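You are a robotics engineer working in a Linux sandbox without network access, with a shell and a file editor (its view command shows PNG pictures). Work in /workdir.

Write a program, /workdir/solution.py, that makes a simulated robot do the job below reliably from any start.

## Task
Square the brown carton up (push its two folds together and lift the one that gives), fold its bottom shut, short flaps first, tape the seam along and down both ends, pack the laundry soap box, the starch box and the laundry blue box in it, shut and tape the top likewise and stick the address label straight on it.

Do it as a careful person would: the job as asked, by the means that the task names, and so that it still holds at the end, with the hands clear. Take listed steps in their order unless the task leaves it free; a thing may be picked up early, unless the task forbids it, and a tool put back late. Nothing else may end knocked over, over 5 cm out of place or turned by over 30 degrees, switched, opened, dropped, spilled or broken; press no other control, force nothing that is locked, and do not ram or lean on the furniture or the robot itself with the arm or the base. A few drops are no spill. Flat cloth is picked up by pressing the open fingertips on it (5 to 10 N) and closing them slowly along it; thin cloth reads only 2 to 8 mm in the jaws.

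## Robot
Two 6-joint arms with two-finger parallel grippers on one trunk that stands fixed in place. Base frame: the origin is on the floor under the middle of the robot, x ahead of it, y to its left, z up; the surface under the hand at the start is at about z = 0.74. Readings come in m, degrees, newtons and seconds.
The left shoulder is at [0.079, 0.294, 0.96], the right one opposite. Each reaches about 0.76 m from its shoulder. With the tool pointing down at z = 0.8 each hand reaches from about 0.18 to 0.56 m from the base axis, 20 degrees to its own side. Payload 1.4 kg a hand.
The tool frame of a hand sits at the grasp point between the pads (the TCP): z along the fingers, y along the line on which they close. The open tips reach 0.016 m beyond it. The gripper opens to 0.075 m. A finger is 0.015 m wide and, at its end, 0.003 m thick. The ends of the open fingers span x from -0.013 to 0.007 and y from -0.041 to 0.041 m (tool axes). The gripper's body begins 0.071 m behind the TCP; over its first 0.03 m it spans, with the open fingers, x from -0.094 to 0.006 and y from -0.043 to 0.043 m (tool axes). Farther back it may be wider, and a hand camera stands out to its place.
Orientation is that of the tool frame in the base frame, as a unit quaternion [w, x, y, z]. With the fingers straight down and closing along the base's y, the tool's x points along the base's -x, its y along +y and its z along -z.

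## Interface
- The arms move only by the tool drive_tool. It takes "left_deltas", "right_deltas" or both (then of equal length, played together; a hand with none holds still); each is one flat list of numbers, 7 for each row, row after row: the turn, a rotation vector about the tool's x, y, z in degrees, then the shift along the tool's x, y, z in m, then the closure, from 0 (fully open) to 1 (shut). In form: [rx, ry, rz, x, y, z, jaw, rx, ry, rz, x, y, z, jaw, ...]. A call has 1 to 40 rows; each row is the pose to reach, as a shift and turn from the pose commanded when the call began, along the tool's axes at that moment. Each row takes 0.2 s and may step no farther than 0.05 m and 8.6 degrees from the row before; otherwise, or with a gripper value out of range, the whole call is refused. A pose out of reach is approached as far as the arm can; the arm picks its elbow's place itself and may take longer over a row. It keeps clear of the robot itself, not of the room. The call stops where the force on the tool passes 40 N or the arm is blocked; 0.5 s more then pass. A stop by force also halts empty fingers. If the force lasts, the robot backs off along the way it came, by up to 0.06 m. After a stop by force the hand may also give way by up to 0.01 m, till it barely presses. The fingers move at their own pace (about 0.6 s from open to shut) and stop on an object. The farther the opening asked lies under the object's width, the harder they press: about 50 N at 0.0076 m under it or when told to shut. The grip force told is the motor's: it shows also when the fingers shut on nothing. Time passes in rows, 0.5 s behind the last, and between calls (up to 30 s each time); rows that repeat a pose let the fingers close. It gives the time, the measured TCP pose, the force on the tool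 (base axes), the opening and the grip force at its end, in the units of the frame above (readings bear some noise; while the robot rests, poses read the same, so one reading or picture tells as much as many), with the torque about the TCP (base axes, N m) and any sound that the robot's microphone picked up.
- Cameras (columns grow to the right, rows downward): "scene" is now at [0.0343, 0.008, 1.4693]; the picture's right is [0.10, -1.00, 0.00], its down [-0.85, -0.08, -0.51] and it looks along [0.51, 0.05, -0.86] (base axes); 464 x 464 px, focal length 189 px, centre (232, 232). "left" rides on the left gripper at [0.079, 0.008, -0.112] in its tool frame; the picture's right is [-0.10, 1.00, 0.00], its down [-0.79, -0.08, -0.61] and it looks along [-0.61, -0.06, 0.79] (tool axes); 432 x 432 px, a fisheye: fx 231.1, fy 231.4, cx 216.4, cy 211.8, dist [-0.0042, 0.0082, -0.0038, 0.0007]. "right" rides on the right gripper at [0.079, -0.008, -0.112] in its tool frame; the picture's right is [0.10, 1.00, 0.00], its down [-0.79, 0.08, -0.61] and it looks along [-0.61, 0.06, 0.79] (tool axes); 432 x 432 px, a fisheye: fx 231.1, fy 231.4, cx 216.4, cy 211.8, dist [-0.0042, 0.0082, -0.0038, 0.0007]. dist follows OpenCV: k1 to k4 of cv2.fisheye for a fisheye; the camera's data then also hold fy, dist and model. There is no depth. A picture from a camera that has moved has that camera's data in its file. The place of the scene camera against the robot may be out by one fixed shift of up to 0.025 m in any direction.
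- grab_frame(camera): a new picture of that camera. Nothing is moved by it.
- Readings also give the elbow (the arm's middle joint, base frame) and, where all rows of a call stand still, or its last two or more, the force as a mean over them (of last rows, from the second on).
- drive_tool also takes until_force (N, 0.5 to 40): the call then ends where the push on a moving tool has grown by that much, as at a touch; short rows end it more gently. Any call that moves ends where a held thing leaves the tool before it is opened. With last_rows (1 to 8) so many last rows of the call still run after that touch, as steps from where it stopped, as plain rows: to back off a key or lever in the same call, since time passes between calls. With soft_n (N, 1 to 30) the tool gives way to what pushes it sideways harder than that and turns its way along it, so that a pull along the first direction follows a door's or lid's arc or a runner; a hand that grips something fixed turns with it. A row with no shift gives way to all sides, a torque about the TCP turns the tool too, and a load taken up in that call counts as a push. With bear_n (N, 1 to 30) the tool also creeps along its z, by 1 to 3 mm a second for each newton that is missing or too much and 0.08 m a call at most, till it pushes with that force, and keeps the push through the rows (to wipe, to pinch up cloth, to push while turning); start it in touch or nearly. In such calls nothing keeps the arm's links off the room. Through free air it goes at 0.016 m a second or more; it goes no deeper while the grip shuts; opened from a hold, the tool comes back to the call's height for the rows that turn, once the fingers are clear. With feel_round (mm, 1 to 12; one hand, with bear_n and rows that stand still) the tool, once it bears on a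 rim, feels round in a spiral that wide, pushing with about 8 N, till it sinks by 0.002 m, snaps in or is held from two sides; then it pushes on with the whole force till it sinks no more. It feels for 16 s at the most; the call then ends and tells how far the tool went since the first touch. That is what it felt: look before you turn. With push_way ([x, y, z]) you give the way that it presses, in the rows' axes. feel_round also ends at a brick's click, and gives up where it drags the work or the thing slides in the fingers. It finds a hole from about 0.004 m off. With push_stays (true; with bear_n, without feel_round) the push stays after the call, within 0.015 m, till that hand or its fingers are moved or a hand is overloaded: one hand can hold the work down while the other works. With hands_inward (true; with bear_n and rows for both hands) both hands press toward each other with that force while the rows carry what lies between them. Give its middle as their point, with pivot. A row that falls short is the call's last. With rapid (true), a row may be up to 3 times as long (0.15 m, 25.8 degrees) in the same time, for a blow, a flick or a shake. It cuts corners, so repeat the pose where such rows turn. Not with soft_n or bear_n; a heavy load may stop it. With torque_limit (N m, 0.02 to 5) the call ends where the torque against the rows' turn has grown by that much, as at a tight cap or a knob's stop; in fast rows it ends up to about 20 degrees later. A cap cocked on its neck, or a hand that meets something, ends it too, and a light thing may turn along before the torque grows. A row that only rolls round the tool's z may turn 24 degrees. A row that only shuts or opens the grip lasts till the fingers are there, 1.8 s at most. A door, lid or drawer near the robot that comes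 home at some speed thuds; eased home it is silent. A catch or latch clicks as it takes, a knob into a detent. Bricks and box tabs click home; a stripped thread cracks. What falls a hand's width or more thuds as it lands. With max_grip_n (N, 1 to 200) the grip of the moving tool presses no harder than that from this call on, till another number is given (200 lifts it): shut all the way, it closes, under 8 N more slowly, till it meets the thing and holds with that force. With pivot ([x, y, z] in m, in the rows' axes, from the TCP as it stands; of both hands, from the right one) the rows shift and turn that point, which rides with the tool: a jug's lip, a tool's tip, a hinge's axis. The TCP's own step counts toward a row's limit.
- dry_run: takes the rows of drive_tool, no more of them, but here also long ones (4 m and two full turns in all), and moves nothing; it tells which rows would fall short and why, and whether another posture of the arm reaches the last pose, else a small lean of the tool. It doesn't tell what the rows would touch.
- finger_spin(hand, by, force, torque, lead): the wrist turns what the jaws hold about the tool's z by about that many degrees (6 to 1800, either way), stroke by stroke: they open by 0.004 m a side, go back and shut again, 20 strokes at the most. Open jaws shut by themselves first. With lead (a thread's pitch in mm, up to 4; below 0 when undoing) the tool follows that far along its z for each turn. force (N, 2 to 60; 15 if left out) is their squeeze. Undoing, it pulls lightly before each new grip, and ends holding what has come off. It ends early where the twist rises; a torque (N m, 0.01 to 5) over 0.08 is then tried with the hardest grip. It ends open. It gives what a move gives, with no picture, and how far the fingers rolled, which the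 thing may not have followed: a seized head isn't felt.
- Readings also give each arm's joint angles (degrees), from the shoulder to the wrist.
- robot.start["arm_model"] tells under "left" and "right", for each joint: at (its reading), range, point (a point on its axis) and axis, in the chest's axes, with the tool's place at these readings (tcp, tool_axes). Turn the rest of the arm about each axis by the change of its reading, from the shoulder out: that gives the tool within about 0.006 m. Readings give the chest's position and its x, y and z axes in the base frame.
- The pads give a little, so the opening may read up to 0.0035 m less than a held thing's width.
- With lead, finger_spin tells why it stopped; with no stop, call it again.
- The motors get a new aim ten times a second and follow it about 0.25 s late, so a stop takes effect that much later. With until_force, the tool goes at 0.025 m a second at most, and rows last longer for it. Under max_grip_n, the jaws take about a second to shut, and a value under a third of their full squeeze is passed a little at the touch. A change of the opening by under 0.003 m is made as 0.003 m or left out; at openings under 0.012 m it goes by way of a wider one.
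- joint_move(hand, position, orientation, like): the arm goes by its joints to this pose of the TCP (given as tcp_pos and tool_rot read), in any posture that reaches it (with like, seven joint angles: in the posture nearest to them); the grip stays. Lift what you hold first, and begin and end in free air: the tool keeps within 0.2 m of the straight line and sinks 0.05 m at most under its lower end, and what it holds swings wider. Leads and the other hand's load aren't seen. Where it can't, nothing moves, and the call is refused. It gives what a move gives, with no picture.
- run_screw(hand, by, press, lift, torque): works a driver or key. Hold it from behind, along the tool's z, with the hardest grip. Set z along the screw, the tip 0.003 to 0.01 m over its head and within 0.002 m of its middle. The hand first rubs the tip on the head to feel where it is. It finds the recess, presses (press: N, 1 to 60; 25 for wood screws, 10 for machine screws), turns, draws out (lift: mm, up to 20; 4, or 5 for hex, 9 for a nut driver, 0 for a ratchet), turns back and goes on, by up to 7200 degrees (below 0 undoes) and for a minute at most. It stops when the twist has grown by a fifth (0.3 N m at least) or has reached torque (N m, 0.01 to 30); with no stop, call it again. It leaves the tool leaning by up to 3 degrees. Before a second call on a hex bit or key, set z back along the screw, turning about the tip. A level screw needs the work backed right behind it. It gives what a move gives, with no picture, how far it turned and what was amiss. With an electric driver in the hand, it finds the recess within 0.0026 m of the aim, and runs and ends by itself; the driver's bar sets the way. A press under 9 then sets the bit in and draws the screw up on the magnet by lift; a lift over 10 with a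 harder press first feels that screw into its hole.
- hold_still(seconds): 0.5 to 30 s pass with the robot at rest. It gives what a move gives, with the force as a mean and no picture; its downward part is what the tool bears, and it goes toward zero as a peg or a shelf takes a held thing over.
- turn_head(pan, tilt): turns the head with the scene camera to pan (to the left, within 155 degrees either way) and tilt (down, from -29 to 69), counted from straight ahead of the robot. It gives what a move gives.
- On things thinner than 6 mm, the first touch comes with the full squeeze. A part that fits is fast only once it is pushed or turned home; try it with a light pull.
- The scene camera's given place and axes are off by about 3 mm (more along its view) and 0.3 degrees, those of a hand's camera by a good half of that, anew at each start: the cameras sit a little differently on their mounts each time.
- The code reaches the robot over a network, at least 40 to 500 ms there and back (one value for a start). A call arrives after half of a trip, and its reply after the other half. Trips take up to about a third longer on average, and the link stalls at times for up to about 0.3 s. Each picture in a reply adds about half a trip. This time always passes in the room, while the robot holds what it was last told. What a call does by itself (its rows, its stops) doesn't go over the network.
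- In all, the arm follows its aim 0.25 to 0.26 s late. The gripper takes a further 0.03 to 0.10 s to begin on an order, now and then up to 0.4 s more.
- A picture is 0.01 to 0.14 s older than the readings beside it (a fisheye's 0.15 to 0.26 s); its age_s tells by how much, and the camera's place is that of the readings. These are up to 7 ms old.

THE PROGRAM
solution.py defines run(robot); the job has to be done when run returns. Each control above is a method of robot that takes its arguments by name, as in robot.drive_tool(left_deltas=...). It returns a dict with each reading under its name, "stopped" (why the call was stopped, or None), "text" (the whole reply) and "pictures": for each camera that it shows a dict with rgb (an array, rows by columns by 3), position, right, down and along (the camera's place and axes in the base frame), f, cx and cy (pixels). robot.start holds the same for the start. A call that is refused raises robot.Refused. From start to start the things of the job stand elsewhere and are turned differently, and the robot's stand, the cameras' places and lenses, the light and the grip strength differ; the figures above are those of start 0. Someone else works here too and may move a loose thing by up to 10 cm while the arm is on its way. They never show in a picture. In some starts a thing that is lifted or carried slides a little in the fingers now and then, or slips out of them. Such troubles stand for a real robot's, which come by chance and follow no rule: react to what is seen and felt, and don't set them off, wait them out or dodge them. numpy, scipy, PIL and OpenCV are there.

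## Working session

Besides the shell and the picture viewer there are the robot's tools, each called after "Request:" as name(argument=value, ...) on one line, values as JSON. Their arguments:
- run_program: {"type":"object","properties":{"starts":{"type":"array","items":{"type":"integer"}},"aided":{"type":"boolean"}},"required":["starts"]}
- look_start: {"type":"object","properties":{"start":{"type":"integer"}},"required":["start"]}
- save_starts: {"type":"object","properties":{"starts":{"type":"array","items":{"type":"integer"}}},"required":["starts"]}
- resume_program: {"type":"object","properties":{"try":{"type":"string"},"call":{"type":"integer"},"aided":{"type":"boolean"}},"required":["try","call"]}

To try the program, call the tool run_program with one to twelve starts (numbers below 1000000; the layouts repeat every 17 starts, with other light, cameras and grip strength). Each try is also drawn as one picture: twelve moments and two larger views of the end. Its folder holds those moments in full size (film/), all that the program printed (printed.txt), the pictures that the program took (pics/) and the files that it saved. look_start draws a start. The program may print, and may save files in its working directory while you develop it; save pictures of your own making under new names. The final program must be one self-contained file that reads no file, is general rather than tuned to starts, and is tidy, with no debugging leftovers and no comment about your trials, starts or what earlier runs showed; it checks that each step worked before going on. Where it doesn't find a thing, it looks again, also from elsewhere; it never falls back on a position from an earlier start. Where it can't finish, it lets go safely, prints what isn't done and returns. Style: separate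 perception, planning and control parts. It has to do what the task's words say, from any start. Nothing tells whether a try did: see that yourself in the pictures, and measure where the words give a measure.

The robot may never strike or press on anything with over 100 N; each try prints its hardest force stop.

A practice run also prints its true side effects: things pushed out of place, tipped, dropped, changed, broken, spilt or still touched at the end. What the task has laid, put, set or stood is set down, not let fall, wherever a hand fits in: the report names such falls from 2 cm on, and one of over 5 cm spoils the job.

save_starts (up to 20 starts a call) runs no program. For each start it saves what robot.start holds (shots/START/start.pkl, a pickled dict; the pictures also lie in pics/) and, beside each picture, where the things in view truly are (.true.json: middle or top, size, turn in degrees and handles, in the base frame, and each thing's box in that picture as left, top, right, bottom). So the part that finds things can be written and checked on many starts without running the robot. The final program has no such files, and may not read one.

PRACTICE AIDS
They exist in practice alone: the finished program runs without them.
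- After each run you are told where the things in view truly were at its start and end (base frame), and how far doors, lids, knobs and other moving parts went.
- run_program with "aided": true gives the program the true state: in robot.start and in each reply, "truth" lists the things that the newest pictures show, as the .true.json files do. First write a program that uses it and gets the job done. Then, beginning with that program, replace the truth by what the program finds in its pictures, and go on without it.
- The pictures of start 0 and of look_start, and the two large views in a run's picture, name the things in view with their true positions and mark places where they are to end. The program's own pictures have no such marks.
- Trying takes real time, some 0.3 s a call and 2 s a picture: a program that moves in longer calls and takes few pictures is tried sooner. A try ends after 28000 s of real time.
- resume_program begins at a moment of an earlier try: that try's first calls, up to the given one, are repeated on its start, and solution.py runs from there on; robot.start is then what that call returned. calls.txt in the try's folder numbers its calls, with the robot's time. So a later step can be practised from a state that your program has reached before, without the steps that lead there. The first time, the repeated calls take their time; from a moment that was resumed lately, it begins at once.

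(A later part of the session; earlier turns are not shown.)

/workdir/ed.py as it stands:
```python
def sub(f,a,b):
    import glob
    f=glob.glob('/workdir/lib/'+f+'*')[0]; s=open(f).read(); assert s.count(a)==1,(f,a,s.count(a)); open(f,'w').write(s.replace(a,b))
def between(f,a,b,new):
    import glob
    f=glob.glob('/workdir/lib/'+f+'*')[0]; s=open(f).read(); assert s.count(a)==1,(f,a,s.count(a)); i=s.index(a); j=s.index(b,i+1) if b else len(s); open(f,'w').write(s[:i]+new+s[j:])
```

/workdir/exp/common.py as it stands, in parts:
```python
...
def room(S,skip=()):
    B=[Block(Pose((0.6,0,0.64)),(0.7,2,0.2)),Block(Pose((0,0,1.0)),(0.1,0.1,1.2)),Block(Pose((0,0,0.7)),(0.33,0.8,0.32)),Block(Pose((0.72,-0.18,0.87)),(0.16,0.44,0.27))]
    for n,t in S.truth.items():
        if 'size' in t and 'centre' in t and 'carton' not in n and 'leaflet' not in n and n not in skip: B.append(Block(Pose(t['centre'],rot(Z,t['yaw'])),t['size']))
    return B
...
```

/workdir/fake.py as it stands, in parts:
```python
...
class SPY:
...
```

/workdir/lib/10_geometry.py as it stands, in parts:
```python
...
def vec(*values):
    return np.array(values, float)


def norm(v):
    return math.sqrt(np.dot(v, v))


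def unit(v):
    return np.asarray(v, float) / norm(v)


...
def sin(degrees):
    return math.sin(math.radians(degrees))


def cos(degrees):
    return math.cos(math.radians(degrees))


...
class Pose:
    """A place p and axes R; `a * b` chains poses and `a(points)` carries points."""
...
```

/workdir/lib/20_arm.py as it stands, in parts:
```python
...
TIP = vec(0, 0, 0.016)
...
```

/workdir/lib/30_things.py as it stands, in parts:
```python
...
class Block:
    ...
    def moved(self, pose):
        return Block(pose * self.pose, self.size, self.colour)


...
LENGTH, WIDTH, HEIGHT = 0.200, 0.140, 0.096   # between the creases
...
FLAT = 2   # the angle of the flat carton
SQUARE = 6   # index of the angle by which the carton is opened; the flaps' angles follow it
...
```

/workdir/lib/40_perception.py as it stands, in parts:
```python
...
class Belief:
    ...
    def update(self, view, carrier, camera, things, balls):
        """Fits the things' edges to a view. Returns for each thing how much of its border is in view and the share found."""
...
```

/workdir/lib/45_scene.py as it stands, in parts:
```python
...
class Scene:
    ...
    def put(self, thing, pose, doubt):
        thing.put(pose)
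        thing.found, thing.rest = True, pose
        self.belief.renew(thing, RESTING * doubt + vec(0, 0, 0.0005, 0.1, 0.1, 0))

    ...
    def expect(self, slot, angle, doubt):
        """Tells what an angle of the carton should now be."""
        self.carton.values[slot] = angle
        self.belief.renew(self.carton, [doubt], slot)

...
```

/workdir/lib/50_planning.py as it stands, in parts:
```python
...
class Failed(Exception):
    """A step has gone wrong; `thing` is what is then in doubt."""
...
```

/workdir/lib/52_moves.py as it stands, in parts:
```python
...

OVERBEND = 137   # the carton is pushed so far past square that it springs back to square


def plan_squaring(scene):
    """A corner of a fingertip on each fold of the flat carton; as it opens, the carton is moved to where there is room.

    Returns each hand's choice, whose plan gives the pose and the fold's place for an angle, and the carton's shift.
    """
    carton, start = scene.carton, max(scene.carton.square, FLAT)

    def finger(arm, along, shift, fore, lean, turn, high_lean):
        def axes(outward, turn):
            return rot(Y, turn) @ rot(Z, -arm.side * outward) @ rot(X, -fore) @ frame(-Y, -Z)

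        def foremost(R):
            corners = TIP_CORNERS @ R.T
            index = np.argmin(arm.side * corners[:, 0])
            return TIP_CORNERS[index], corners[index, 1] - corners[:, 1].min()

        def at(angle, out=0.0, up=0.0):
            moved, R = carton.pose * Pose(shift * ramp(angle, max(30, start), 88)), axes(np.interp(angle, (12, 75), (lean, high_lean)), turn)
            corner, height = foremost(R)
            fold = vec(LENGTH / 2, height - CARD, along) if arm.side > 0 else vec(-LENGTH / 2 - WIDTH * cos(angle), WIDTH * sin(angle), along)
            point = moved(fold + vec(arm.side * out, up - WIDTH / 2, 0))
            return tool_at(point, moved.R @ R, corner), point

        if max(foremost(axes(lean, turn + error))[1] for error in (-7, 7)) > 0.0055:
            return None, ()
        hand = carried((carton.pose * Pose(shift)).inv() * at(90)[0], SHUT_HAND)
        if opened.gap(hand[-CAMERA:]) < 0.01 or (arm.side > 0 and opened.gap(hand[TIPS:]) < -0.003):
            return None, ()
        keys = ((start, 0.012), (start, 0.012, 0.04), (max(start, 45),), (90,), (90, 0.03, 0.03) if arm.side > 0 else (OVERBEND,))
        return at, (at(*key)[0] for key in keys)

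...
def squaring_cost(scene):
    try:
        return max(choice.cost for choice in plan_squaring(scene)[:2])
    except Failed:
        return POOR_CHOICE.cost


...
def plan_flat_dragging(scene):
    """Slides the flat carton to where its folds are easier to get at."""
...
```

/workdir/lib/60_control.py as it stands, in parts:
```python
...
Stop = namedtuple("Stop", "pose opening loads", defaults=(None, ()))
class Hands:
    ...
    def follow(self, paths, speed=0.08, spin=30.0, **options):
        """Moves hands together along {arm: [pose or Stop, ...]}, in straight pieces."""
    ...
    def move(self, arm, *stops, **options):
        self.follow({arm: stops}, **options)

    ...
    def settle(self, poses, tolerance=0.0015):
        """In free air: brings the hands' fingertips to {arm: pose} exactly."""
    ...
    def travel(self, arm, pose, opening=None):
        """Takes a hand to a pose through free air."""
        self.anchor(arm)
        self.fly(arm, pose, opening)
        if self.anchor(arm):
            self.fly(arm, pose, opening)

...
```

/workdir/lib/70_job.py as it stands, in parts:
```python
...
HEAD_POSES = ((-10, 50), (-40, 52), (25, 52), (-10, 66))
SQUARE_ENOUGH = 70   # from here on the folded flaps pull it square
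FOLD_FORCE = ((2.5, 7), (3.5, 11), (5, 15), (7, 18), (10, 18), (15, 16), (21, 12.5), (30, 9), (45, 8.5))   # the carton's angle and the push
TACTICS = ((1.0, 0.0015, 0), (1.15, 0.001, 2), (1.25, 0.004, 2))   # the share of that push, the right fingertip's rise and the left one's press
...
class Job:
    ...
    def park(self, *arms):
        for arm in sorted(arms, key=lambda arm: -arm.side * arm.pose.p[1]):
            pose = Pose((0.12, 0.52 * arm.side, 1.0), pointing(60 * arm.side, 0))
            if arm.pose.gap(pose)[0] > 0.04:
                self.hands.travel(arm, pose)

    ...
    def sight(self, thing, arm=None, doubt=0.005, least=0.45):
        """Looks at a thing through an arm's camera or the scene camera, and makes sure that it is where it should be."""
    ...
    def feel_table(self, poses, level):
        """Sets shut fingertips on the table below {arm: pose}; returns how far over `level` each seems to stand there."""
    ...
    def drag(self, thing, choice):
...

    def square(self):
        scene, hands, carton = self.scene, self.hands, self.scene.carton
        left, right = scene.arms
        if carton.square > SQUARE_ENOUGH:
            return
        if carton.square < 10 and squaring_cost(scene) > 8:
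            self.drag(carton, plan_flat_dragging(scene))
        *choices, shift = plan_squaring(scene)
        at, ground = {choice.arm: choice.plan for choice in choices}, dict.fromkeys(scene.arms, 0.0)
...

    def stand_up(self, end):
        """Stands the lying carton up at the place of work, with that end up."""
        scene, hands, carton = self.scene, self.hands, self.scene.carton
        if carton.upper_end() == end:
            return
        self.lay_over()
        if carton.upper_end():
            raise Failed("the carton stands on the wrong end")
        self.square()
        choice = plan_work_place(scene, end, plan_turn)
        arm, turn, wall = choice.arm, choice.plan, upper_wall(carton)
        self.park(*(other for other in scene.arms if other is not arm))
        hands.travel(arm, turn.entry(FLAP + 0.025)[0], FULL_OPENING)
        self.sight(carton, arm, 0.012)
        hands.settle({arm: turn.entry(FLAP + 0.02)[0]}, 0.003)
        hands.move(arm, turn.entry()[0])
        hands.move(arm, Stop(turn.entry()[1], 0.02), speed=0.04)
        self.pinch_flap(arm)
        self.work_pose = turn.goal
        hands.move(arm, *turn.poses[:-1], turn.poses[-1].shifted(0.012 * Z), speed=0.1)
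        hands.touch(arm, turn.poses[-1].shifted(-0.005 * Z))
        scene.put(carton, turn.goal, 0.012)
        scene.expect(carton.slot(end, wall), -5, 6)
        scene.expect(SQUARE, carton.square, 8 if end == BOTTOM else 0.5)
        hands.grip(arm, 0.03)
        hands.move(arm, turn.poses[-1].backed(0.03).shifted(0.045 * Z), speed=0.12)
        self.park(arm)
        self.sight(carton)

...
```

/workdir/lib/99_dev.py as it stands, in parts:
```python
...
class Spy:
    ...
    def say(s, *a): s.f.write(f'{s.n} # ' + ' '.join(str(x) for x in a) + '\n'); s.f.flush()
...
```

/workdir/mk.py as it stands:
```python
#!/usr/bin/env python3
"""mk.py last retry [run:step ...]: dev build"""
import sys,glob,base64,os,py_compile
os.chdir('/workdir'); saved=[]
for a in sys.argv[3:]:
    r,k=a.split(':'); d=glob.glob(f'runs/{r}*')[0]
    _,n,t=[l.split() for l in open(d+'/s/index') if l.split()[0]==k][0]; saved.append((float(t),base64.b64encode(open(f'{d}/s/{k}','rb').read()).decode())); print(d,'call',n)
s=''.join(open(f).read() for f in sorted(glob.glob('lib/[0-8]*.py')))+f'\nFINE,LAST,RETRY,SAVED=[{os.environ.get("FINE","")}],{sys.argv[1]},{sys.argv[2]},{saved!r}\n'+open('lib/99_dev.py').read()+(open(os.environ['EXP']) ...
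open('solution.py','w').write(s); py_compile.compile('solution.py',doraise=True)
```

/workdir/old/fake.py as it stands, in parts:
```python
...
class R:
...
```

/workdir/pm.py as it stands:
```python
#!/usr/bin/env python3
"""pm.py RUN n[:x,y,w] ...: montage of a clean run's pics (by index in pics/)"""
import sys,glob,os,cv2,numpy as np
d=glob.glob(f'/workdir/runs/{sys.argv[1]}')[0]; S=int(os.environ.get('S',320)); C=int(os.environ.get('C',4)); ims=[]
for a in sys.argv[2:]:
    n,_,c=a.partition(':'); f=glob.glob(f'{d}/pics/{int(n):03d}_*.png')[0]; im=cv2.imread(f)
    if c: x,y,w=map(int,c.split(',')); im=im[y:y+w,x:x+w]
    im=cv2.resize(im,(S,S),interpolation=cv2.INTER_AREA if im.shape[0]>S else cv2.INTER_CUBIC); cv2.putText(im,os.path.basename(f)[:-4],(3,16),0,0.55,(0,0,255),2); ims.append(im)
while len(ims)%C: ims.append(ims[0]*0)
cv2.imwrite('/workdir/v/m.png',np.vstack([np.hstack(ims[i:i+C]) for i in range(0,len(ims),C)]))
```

```bash
cd /workdir; S=400 C=3 ./pm.py 104_start56 28 29 44 45 64 65
```

```text
Traceback (most recent call last):
  File "/workdir/./pm.py", line 6, in <module>
    n,_,c=a.partition(':'); f=glob.glob(f'{d}/pics/{int(n):03d}_*.png')[0]; im=cv2.imread(f)
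                              ~~~~~~~~~~~~~~~~~~~~~~~~~~~~~~~~~~~~~~~~~^^^
IndexError: list index out of range
```

View /workdir/v/m.png

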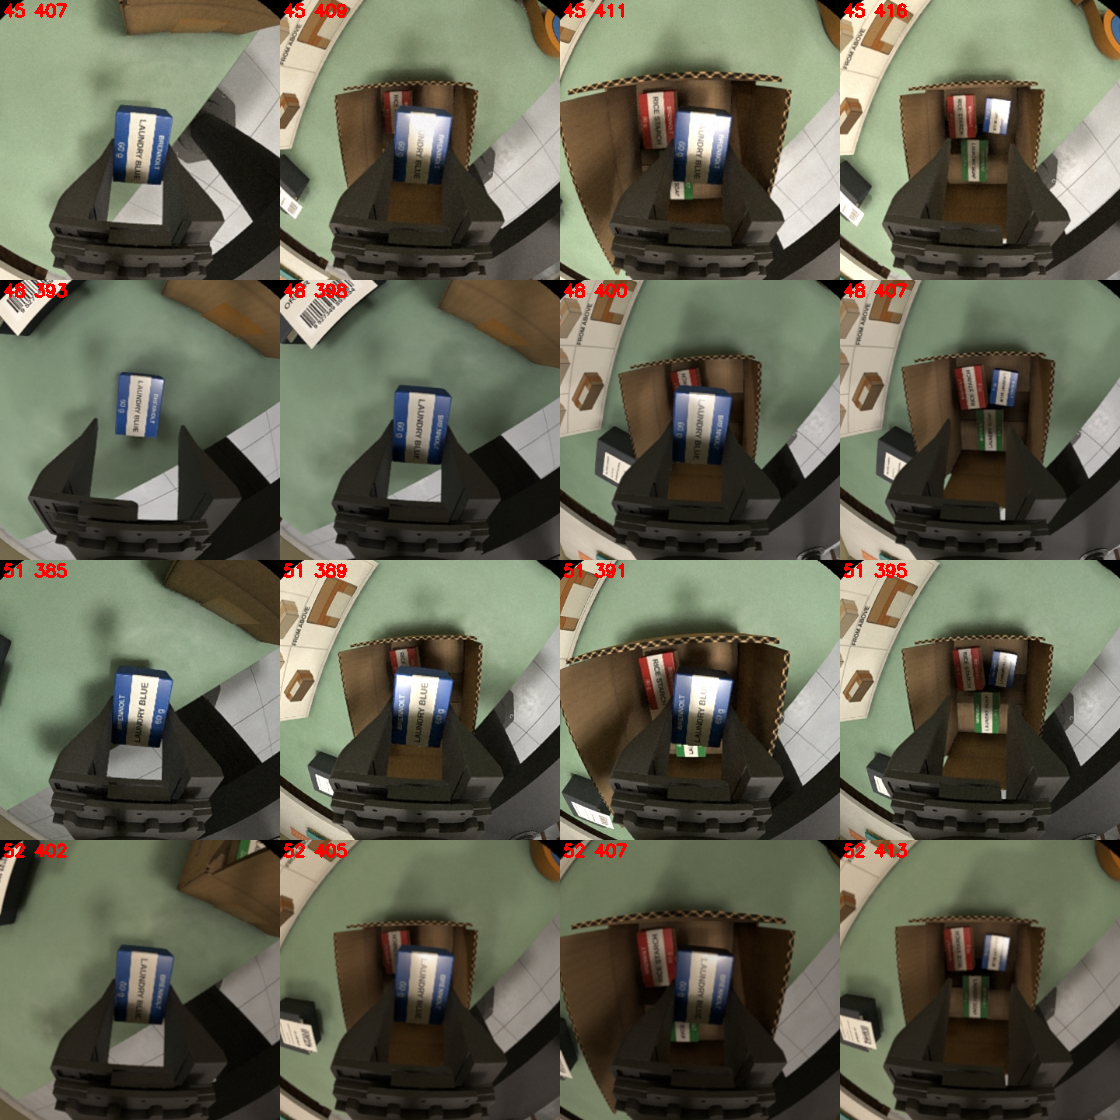

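```bash
cd /workdir; grep -n "SPY\|#dev\|# dev" lib/[0-8]*.py | cut -c1-220; cat final.py | head -30; cat ed.py; grep -n "TIP_CORNERS\|^TIP\b\|^TIP \|^CARD\|CARD =" solution.py | head; ls runs/104_start63/pics | grep png | tail -28 | tr '\n' ' '; sed -n '150,205p' runs/104_start63/calls.txt | awk '{printf "%s:%s:%s ", $1,$2,substr($4,1,5)}'
```

```text
lib/45_scene.py:174:            SPY.say('inside', box.name, round(area * 1e6))  # DEV
lib/60_control.py:126:            SPY.say('resync', arm.name, np.round(self.lag(arm), 1))  # DEV
lib/70_job.py:155:                SPY.say('MISHAP', failure)  # DEV
lib/70_job.py:326:            SPY.say('push', stages[-1], *(np.round(1000 * (arm.pose(TIP) - at[arm](stages[-1][0])[0](TIP)) @ carton.pose.R) for arm in scene.arms))  # DEV
lib/70_job.py:488:        SPY.say('pressed at', np.round(1000 * (carton.pose * carton.hinge(end, first)).inv()(right.pose(TIP + 0.007 * X))), round(1000 * PRESS_ARM * sin(last + 4)))  # DEV
lib/70_job.py:544:            SPY.roller((x, z, lean), scene, end, fix)  # DEV
#!/usr/bin/env python3
"""final.py: clean build"""
import glob,os,py_compile
os.chdir('/workdir')
s=''.join(open(f).read() for f in sorted(glob.glob('lib/[0-8]*.py')))
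s=''.join(l for l in s.splitlines(True) if '# DEV' not in l)
assert 'SPY' not in s
open('solution.py','w').write(s); py_compile.compile('solution.py',doraise=True); print(len(s.splitlines()),'lines')
def sub(f,a,b):
    import glob
    f=glob.glob('/workdir/lib/'+f+'*')[0]; s=open(f).read(); assert s.count(a)==1,(f,a,s.count(a)); open(f,'w').write(s.replace(a,b))
def between(f,a,b,new):
    import glob
    f=glob.glob('/workdir/lib/'+f+'*')[0]; s=open(f).read(); assert s.count(a)==1,(f,a,s.count(a)); i=s.index(a); j=s.index(b,i+1) if b else len(s); open(f,'w').write(s[:i]+new+s[j:])
156:TIP = vec(0, 0, 0.016)
476:CARD, FLAP = 0.004, 0.072
1254:TIP_CORNERS = TIP + np.array(list(product((-0.007, 0.007), (-0.003, 0.003), (0.0,))))
1272:            corners = TIP_CORNERS @ R.T
1274:            return TIP_CORNERS[index], corners[index, 1] - corners[:, 1].min()
2317:            return pose(TIP_CORNERS)[:, 2].min() - level
160_right.png 162_left.png 166_scene.png 174_scene.png 176_scene.png 179_right.png 183_scene.png 185_right.png 188_scene.png 190_right.png 193_scene.png 195_right.png 198_scene.png 200_right.png 203_scene.png 205_right.png 208_scene.png 210_right.png 213_scene.png 215_right.png 218_scene.png 220_right.png 223_scene.png 225_right.png 228_scene.png 230_right.png 233_scene.png 235_right.png 150:297.2:drive 151:299.6:hold_ 152:299.7:grab_ 153:302.8:drive 154:303.0:grab_ 155:309.2:drive 156:311.7:hold_ 157:311.9:grab_ 158:315.0:drive 159:315.1:grab_ 160:321.5:drive 161:324.1:hold_ 162:324.2:grab_ 163:327.4:drive 164:327.5:grab_ 165:334.7:drive 166:337.3:hold_ 167:337.5:grab_ 168:340.6:drive 169:340.8:grab_ 170:347.6:drive 171:350.2:hold_ 172:350.4:grab_ 173:353.5:drive 174:353.6:grab_ 175:360.4:drive 176:363.2:hold_ 177:363.4:grab_ 178:366.5:drive 179:366.6:grab_ 180:373.4:drive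 181:375.4:hold_ 182:375.6:grab_ 183:378.7:drive 184:378.8:grab_ 185:385.8:drive 186:387.8:hold_ 187:387.9:grab_ 188:391.1:drive 189:391.3:grab_ 190:397.6:drive 191:399.6:hold_ 192:399.8:grab_ 193:402.9:drive 194:403.1:grab_ 195:409.8:drive 196:411.8:hold_ 197:412.0:grab_ 198:415.1:drive 199:415.2:grab_ 200:422.0:drive 201:423.9:hold_ 202:424.1:grab_ 203:427.2:drive 204:427.4:grab_ 205:433.9:drive 
```

View /workdir/runs/104_start63/film.png

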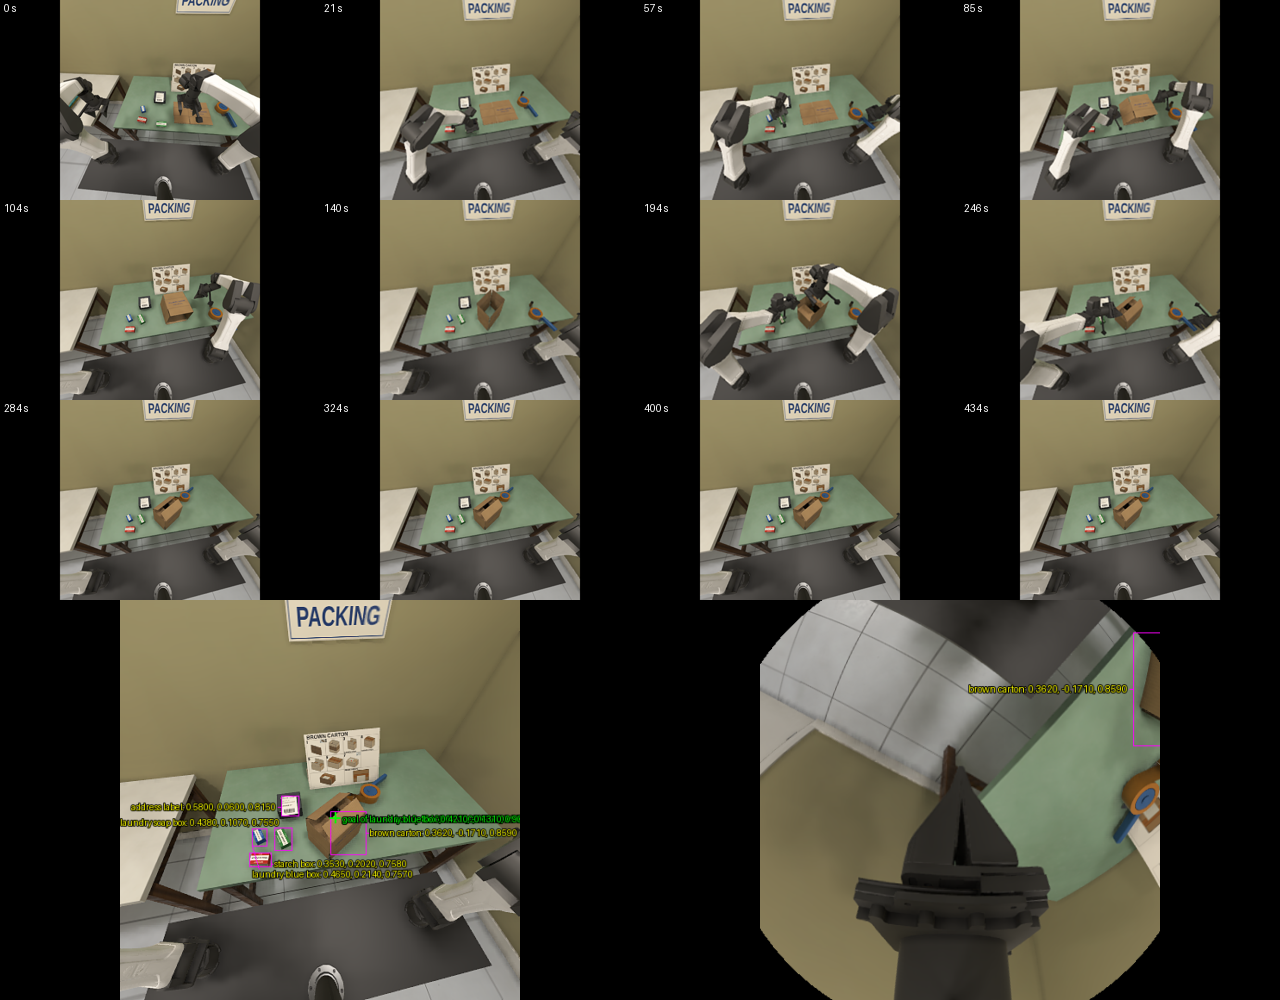

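```bash
cd /workdir; ./final.py; cmp solution.py old/clean_103.py && echo "lib == clean_103"; sed -n 1323,1335p solution.py >/dev/null; sed -n 1794,1846p solution.py; sed -n 2231,2272p solution.py; sed -n 2340,2372p solution.py
```

```text
2890 lines
lib == clean_103

WORK_PLACE, WORK_HEADING = vec(0.41, -0.15), -52
ELBOW_ROOM = 0.18   # no box is to lie nearer to the place of work
HARD_GRIP = 22   # from this cost of its best grip on, a thing is first slid to a better place


def gun_grip(gun, turn, tilt):
    """At `turn` 0 the camera rides on the handle's side, and the fingers' backs have to clear the roll."""
    along = -0.055 - 0.0007 * max(0, 10 - tilt) * (turn == 0)
    return handle_grip(turn + 180, 180 - tilt, along) if gun.way == gun.OVERTURNED else handle_grip(turn, tilt, along)


def grip_cost(scene, thing, pose, arms, grips):
    """How hard it is for the arms to get hold of a thing at `pose` by one of the ranked grips."""
    def build(grip):
        return grip, (pose * grip, (pose * grip).backed(0.07))

    best = NO_CHOICE
    for arm in arms:
        best = choose(arm, build, Room.of(scene, arm, (thing, scene.table, *scene.arms)), Room([scene.table]), OPEN_HAND, best, grip=grips)
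    return best.cost


def plan_freeing(scene, thing):
    """Slides the gun or a box that is hard to get hold of to where that is easier; there is no plan if that isn't needed or doesn't help."""
    tilts = ranked(0.5, 15, 25, 5, 35, -5, 45)
    if thing is scene.gun:
        arms, grips = [scene.right], [(cost, gun_grip(thing, turn, tilt)) for cost, tilt in tilts for turn in (0, 180)]
        point = vec(*thing.pose(ROLL)[:2], TABLE_Z + 0.055)
    else:
        arms, grips = scene.arms, [(cost + more, box_grip(thing, turn, tilt)) for cost, tilt in tilts for more, turn in box_turns(thing)]
        point = thing.pose(thing.height * Z)
    now, others, shifts = grip_cost(scene, thing, thing.pose, arms, grips), Room.of(scene, None, (thing, scene.table)), []
    if now < HARD_GRIP:
        return NO_CHOICE
    for azimuth, distance in product(range(0, 360, 30), (0.03, 0.06, 0.1, 0.15, 0.2)):
        way = [thing.pose.shifted(part * heading(azimuth)) for part in np.linspace(0, distance, 1 + round(distance / 0.01))]
        gaps = [others.gap(cover(thing.hull(pose))) for pose in way]
        if min(gaps) > min(gaps[0], 0.012) - 0.002 and table_margin(scene, way[-1](np.zeros((1, 3)))) > 0.05:
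            shifts.append((grip_cost(scene, thing, way[-1], arms, grips) + 30 * distance + 8 * lack(gaps[-1], 0.04), distance * heading(azimuth)))
    return plan_dragging(scene, thing, point, [(cost, shift) for cost, shift in shifts if cost < now - 5])


def plan_gun_move(scene, goal):
    """The grip, if possible with the camera on the handle's side, by which the gun goes to one of the ranked poses `goal`."""
    def build(goal, tilt, turn, lean):
        grip = gun_grip(scene.gun, turn, tilt)
        return (leaning(grip, lean), goal), [pose.backed(back) for pose in (scene.gun.pose * leaning(grip, lean), goal * grip) for back in (0, 0.07)]

    room = Room.of(scene, scene.right, (scene.gun, scene.table, scene.left))
    return need(choose(scene.right, build, room, hand=OPEN_HAND, goal=sorted(goal, key=lambda item: item[0])[:40], turn=ranked(6.0, 0, 180),
                       tilt=ranked(0.5, 15, 25, 5, 35, -5, 45, -15), lean=around(0, 14, 2, 8.0)), "move the tape gun")

    def recover(self, doubted):
        """Frees the hands and makes out how things now lie, above all the one in doubt."""
        scene = self.scene
        self.hands.wait(1)
        for arm in scene.arms:
            if np.abs(self.hands.give[arm]).max() > 6:
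                self.hands.relax(arm)
        for arm in sorted(scene.arms, key=lambda arm: len(scene.held_by(arm))):
            self.let_go(arm)
        for thing in scene.things():
            scene.belief.loosen(thing, RESTING * 0.003)
        seen = self.hands.look()
        loose = [thing for thing in scene.marks if thing is not scene.leaflet and not (thing in scene.boxes and thing.packed)]
        scene.guesses = {thing: [] for thing in loose if thing is doubted}
        strays = [thing for thing in loose if not thing.found or (seen[thing][1] < 0.5 and (seen[thing][0] > 15 or thing is doubted))]
        spared = [box for box in scene.boxes if box is not doubted] + [scene.gun] * (len(scene.carton.taped) == 2)
        if strays:
            self.survey(strays, fallen=True, spared=spared)
        for thing in [thing for thing in scene.guesses if thing.found]:
            elevation, distance = (60, 0.24) if thing is not scene.carton else (75 if thing.upper_end() else 60, 0.34)
            count, share = scene.reconsider(*self.close_view(scene.arms, thing.pose.p, 180, elevation, distance), thing)
            thing.found = count >= 10 and share >= 0.4
            if not (thing.found or thing in spared):
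                raise Failed(f"can't make out how the {thing.name} lies", thing)
        if scene.gun.found and scene.gun.way != scene.gun.UPRIGHT:
            (self.turn_gun_over if scene.gun.way == scene.gun.OVERTURNED else self.tip_gun_over)()
        self.park(*scene.arms)

    def attempt(self, step):
        mishap = None
        for arm in self.scene.arms:
            arm.barred.clear()
        for _ in range(TRIES):
            try:
                if mishap:
                    self.recover(mishap.thing or self.scene.carton)
                return step()
            except Failed as failure:
                print(f"Mishap: {failure}")
                mishap = failure
        raise mishap

    def drag(self, thing, choice):
        scene, hands = self.scene, self.hands
        arm, (start, goal) = choice.arm, choice.plan
        self.park(*(other for other in scene.arms if other is not arm))
        hands.travel(arm, start.shifted(0.04 * Z), 0)
        self.sight(thing, arm, 0.012)
        hands.settle({arm: start.shifted(0.01 * Z)}, 0.003)
        press, pull = (6 + thing.weight) * Z, (2 + 0.7 * thing.weight) * unit(goal.p - start.p + 1e-6 * X)
        hands.move(arm, *(Stop(pose, loads=[(share * pull - press, pose(TIP))]) for pose, share in ((start, 0), (start, 1), (goal, 1))), speed=0.04)
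        hands.move(arm, goal, goal.shifted(0.05 * Z))
        scene.put(thing, thing.pose.shifted(goal.p - start.p), 0.015)
        self.park(arm)
        self.sight(thing, None, 0.015)

    def free(self, thing):
        """Makes sure that the gun or a box lies where a hand can get hold of it."""
        if not thing.found:
            raise Failed(f"the {thing.name} is out of sight", thing)
        for _ in range(3):
            choice = plan_freeing(self.scene, thing)
            if choice.plan is None:
                break
            self.drag(thing, choice)

    def move_gun(self, goals):
        gun = self.scene.gun
        self.free(gun)
        choice = plan_gun_move(self.scene, goals)
        grip, goal = choice.plan
        self.take(choice.arm, gun, grip, HANDLE.size[1], FULL_GRIP)
        self.set_down(gun, goal)

    def tip_gun_over(self):
```

```bash
cd /workdir; cp -r lib old/lib_104; cat > e_.py <<'E'
from ed import *
sub('52','''OVERBEND = 137   # the carton is pushed so far past square that it springs back to square
''','''OPENED = 10   # below this angle the carton counts as flat
OVERBEND = 137   # the carton is pushed so far past square that it springs back to square
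STRADDLE = 0.036   # the opening with which the right hand straddles the raised fold
''')
sub('52','''    """A corner of a fingertip on each fold of the flat carton; as it opens, the carton is moved to where there is room.

    Returns each''','''    """A corner of a fingertip on each fold of the carton; as it opens, the carton is moved to where there is room.

    Once the right fold is raised, one finger pushes on the wall below it and the other bears on the wall on top.
    Returns each''')
sub('52','''    carton, start = scene.carton, max(scene.carton.square, FLAT)
''','''    carton, flat = scene.carton, scene.carton.square < OPENED
    start = FLAT if flat else carton.square
''')
sub('52','''            point = moved(fold + vec(arm.side * out, up - WIDTH / 2, 0))
''','''            if arm.side < 0 and not flat:
                fold += (STRADDLE * abs(R[1, 1]) - height) * vec(cos(angle) / sin(max(angle, 55)), -1, 0)
                corner = vec(corner[0], -np.sign(corner[1]) * STRADDLE / 2, corner[2])
            point = moved(fold + vec(arm.side * out, up - WIDTH / 2, 0))
''')
sub('52','''        if max(foremost(axes(lean, turn + error))[1] for error in (-7, 7)) > 0.0055:''','''        if flat and max(foremost(axes(lean, turn + error))[1] for error in (-7, 7)) > 0.0055:''')
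between('70','    def square(self):','    def stand_up(self, end):','''    def meet_folds(self, opening):
        """Takes a hand to each fold, the right one with that opening; returns their plans and the carton's shift."""
        scene, carton = self.scene, self.scene.carton
        *choices, shift = plan_squaring(scene)
        at = {choice.arm: choice.plan for choice in choices}
        for arm in scene.arms:
            self.hands.travel(arm, at[arm](max(carton.square, FLAT), 0.02, 0.045)[0], opening * (arm is scene.right))
            self.sight(carton, arm, 0.012)
        return at, shift

    def push_folds(self, at, ground, *stages):
        """Pushes the folds together; the left finger stays low till the carton gives. Returns how far apart the fingertips then are."""
        left, right = self.scene.arms

        def stops(angle, force, up=0.0, down=0.0):
            low = at[left](angle, 0.002, ground[left] + np.interp(angle, (15, 28, 75, 90), (0.0005, 0.009, 0.009, 0.003)))
            high = at[right](angle, -0.006, ground[right] + up)
            way = unit(low[1] - high[1])
            return (Stop(low[0], loads=[(-min(force, 18) * way * (1, 1, 0) - (force / 4 + down) * (angle < 12) * Z, low[1])]),
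                    Stop(high[0], loads=[(force * way, high[1])]))

        self.hands.follow(dict(zip((left, right), zip(*(stops(*stage) for stage in stages)))), speed=0.06, spin=15)
        SPY.say('push', stages[-1], *(np.round(1000 * (arm.pose(TIP) - at[arm](stages[-1][0])[0](TIP)) @ self.scene.carton.pose.R) for arm in (left, right)))  # DEV
        return norm(left.pose(TIP) - right.pose(TIP))

    def open_carton(self):
        """Pushes the folds of the flat carton together till it gives; if the right finger slides over its fold, it goes lower next time."""
        scene, hands, carton = self.scene, self.hands, self.scene.carton
        left, right = scene.arms
        if squaring_cost(scene) > 8:
            self.drag(carton, plan_flat_dragging(scene))
        (at, shift), ground, sink = self.meet_folds(0), {}, 0.0
        push = partial(self.push_folds, at, ground)
        for effort, rise, down in TACTICS:
            hands.follow({arm: [at[arm](FLAT, 0.012, 0.012)[0]] for arm in scene.arms})
            for arm in scene.arms:
                self.sight(carton, arm, 0.003)
            ground.update(self.feel_table({arm: at[arm](FLAT, 0.012)[0] for arm in scene.arms}, carton.pose.p[2] - carton.height))
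            up = rise - sink
            hands.settle({left: at[left](FLAT, 0.004, ground[left] + 0.003)[0], right: at[right](FLAT, 0.006, ground[right] + up)[0]}, 0.0012)
            span = push((FLAT, 0, up, down), (FLAT, 4, up, down))
            stages = [(angle, effort * force, up, down) for angle, force in FOLD_FORCE]
            if span - push(*stages[:3]) < 0.015 and span - push(*stages[3:5]) < 0.03 and span - push(*stages[5:]) > 0.012:
                break
            sink += 0.003 * (span - norm(left.pose(TIP) - right.pose(TIP)) > 0.04)
            push((20, 5, up), (FLAT, 5, up + 0.004), (FLAT, 0, up + 0.004))
            hands.follow({arm: [at[arm](FLAT, 0.008, 0.012)[0]] for arm in scene.arms})
        else:
            raise Failed("the carton doesn't open")
        push((45, 8.5), (60, 8.5), (75, 7), (85, 5), (90, 4))
        scene.put(carton, carton.pose * Pose(shift), 0.008)
        shift[:] = 0
        hands.move(right, *(at[right](angle, 0.003)[0] for angle in (85, 70, SPRUNG_BACK)), at[right](SPRUNG_BACK, 0.03)[0],
                   at[right](SPRUNG_BACK, 0.04, 0.04)[0], speed=0.07, spin=15)
        hands.move(left, at[left](90, 0.02, 0.01)[0], at[left](SPRUNG_BACK, 0.02, 0.045)[0])
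        scene.expect(SQUARE, SPRUNG_BACK, 8)
        self.sight(carton, right, 0.008)

    def overbend(self):
        """Pushes the opened carton past square; from square on it is held on the table by the right hand's press alone."""
        scene, hands, carton = self.scene, self.hands, self.scene.carton
        left, right = scene.arms

        def bend(angle, down):
            pose, point = at[right](angle, -0.004)
            return Stop(pose, loads=[(max(0, 2.5 - abs(angle - 92) / 12) * carton.pose.x - down * Z, point)])

        at, shift = self.meet_folds(STRADDLE)
        start = carton.square
        hands.settle({arm: at[arm](start, 0.015, 0.006)[0] for arm in scene.arms}, 0.002)
        stages = ((angle, force, 0.004) for angle, force in ((start, 0), (start + 1, 3), (45, 4), (60, 4), (75, 4), (90, 4)) if angle >= start)
        self.push_folds(at, dict.fromkeys(scene.arms, 0.0), *stages)
        hands.move(right, bend(92, 9), speed=0.05, spin=12)
        hands.move(left, at[left](90, 0.02, 0.01)[0], at[left](90, 0.04, 0.04)[0])
        scene.put(carton, carton.pose * Pose(shift + 0.003 * X), 0.008)
        shift[:] = 0
        scene.expect(SQUARE, 92, 4)
        self.park(left)
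        hands.move(right, *(bend(angle, np.interp(angle, (100, 140), (9, 5))) for angle in np.linspace(100, OVERBEND, 6)), speed=0.07, spin=12)
        hands.move(right, *(bend(angle, 2) for angle in np.linspace(OVERBEND - 10, 95, 5)), at[right](85, 0.003, 0.006)[0],
                   at[right](80, 0.04, 0.04)[0], speed=0.07, spin=12)
        scene.expect(SQUARE, 80, 7)
        self.sight(carton, None, 0.01)

    def square(self):
        carton = self.scene.carton
        if carton.square < OPENED:
            self.open_carton()
        if OPENED <= carton.square < SQUARE_ENOUGH:
            self.overbend()
        if carton.square < SQUARE_ENOUGH:
            raise Failed("the carton is not square")

''')
sub('70','''SQUARE_ENOUGH = 70 ''','''SPRUNG_BACK = 57   # the angle to which the carton springs back from square
SQUARE_ENOUGH = 70 ''')
E
python3 e_.py; grep -n "square < 10\|square > 10\|square >= 10" lib/*.py; sed -n '/    def sight(/,/    # ---- Mishaps/p' lib/70_job.py;  sed -n '/    def put(self, thing, pose, doubt)/,/    def hold(/p;/    def expect/,/    def bodies/p' lib/45_scene.py; ./mk.py 2 0; OMP_NUM_THREADS=1 timeout 500 python3 fake.py 6 2 2>&1 | tail -15
```

```text
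    def sight(self, thing, arm=None, doubt=0.005, least=0.45):
        """Looks at a thing through an arm's camera or the scene camera, and makes sure that it is where it should be."""
        for scale in (1, 2.5):
            self.scene.belief.loosen(thing, scale * (0.7 * GRIPPED if thing.holder else RESTING * doubt))
            count, share = self.hands.look(arm)[thing]
            if count >= 10 and share >= least:
                return
        raise Failed(f"the {thing.name} is not where it should be", thing)

    # ---- Mishaps ----
    def put(self, thing, pose, doubt):
        thing.put(pose)
        thing.found, thing.rest = True, pose
        self.belief.renew(thing, RESTING * doubt + vec(0, 0, 0.0005, 0.1, 0.1, 0))

    def lay(self, thing, way, pose):
        thing.lying(way)
        self.put(thing, pose, 0.012)
        if thing is self.carton:
            self.expect(SQUARE, thing.square, 0.5 if thing.taped else min(thing.square / 4, 9))

    def hold(self, thing, arm):
    def expect(self, slot, angle, doubt):
        """Tells what an angle of the carton should now be."""
        self.carton.values[slot] = angle
        self.belief.renew(self.carton, [doubt], slot)

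    def reshape(self, angle, doubt):
        """Tells that the carton is now opened by that angle, with its middle where it was."""
        carton, middle = self.carton, self.carton.middle()
        self.expect(SQUARE, angle, doubt)
        self.put(carton, carton.pose.shifted(middle - carton.middle()), 0.003)

    def bodies(self):
6 sim 1134 calls 351 real 57 
The label covers 100% of its size on the carton and is 0.0 degrees off straight.
2 sim 1187 calls 365 real 80 
```

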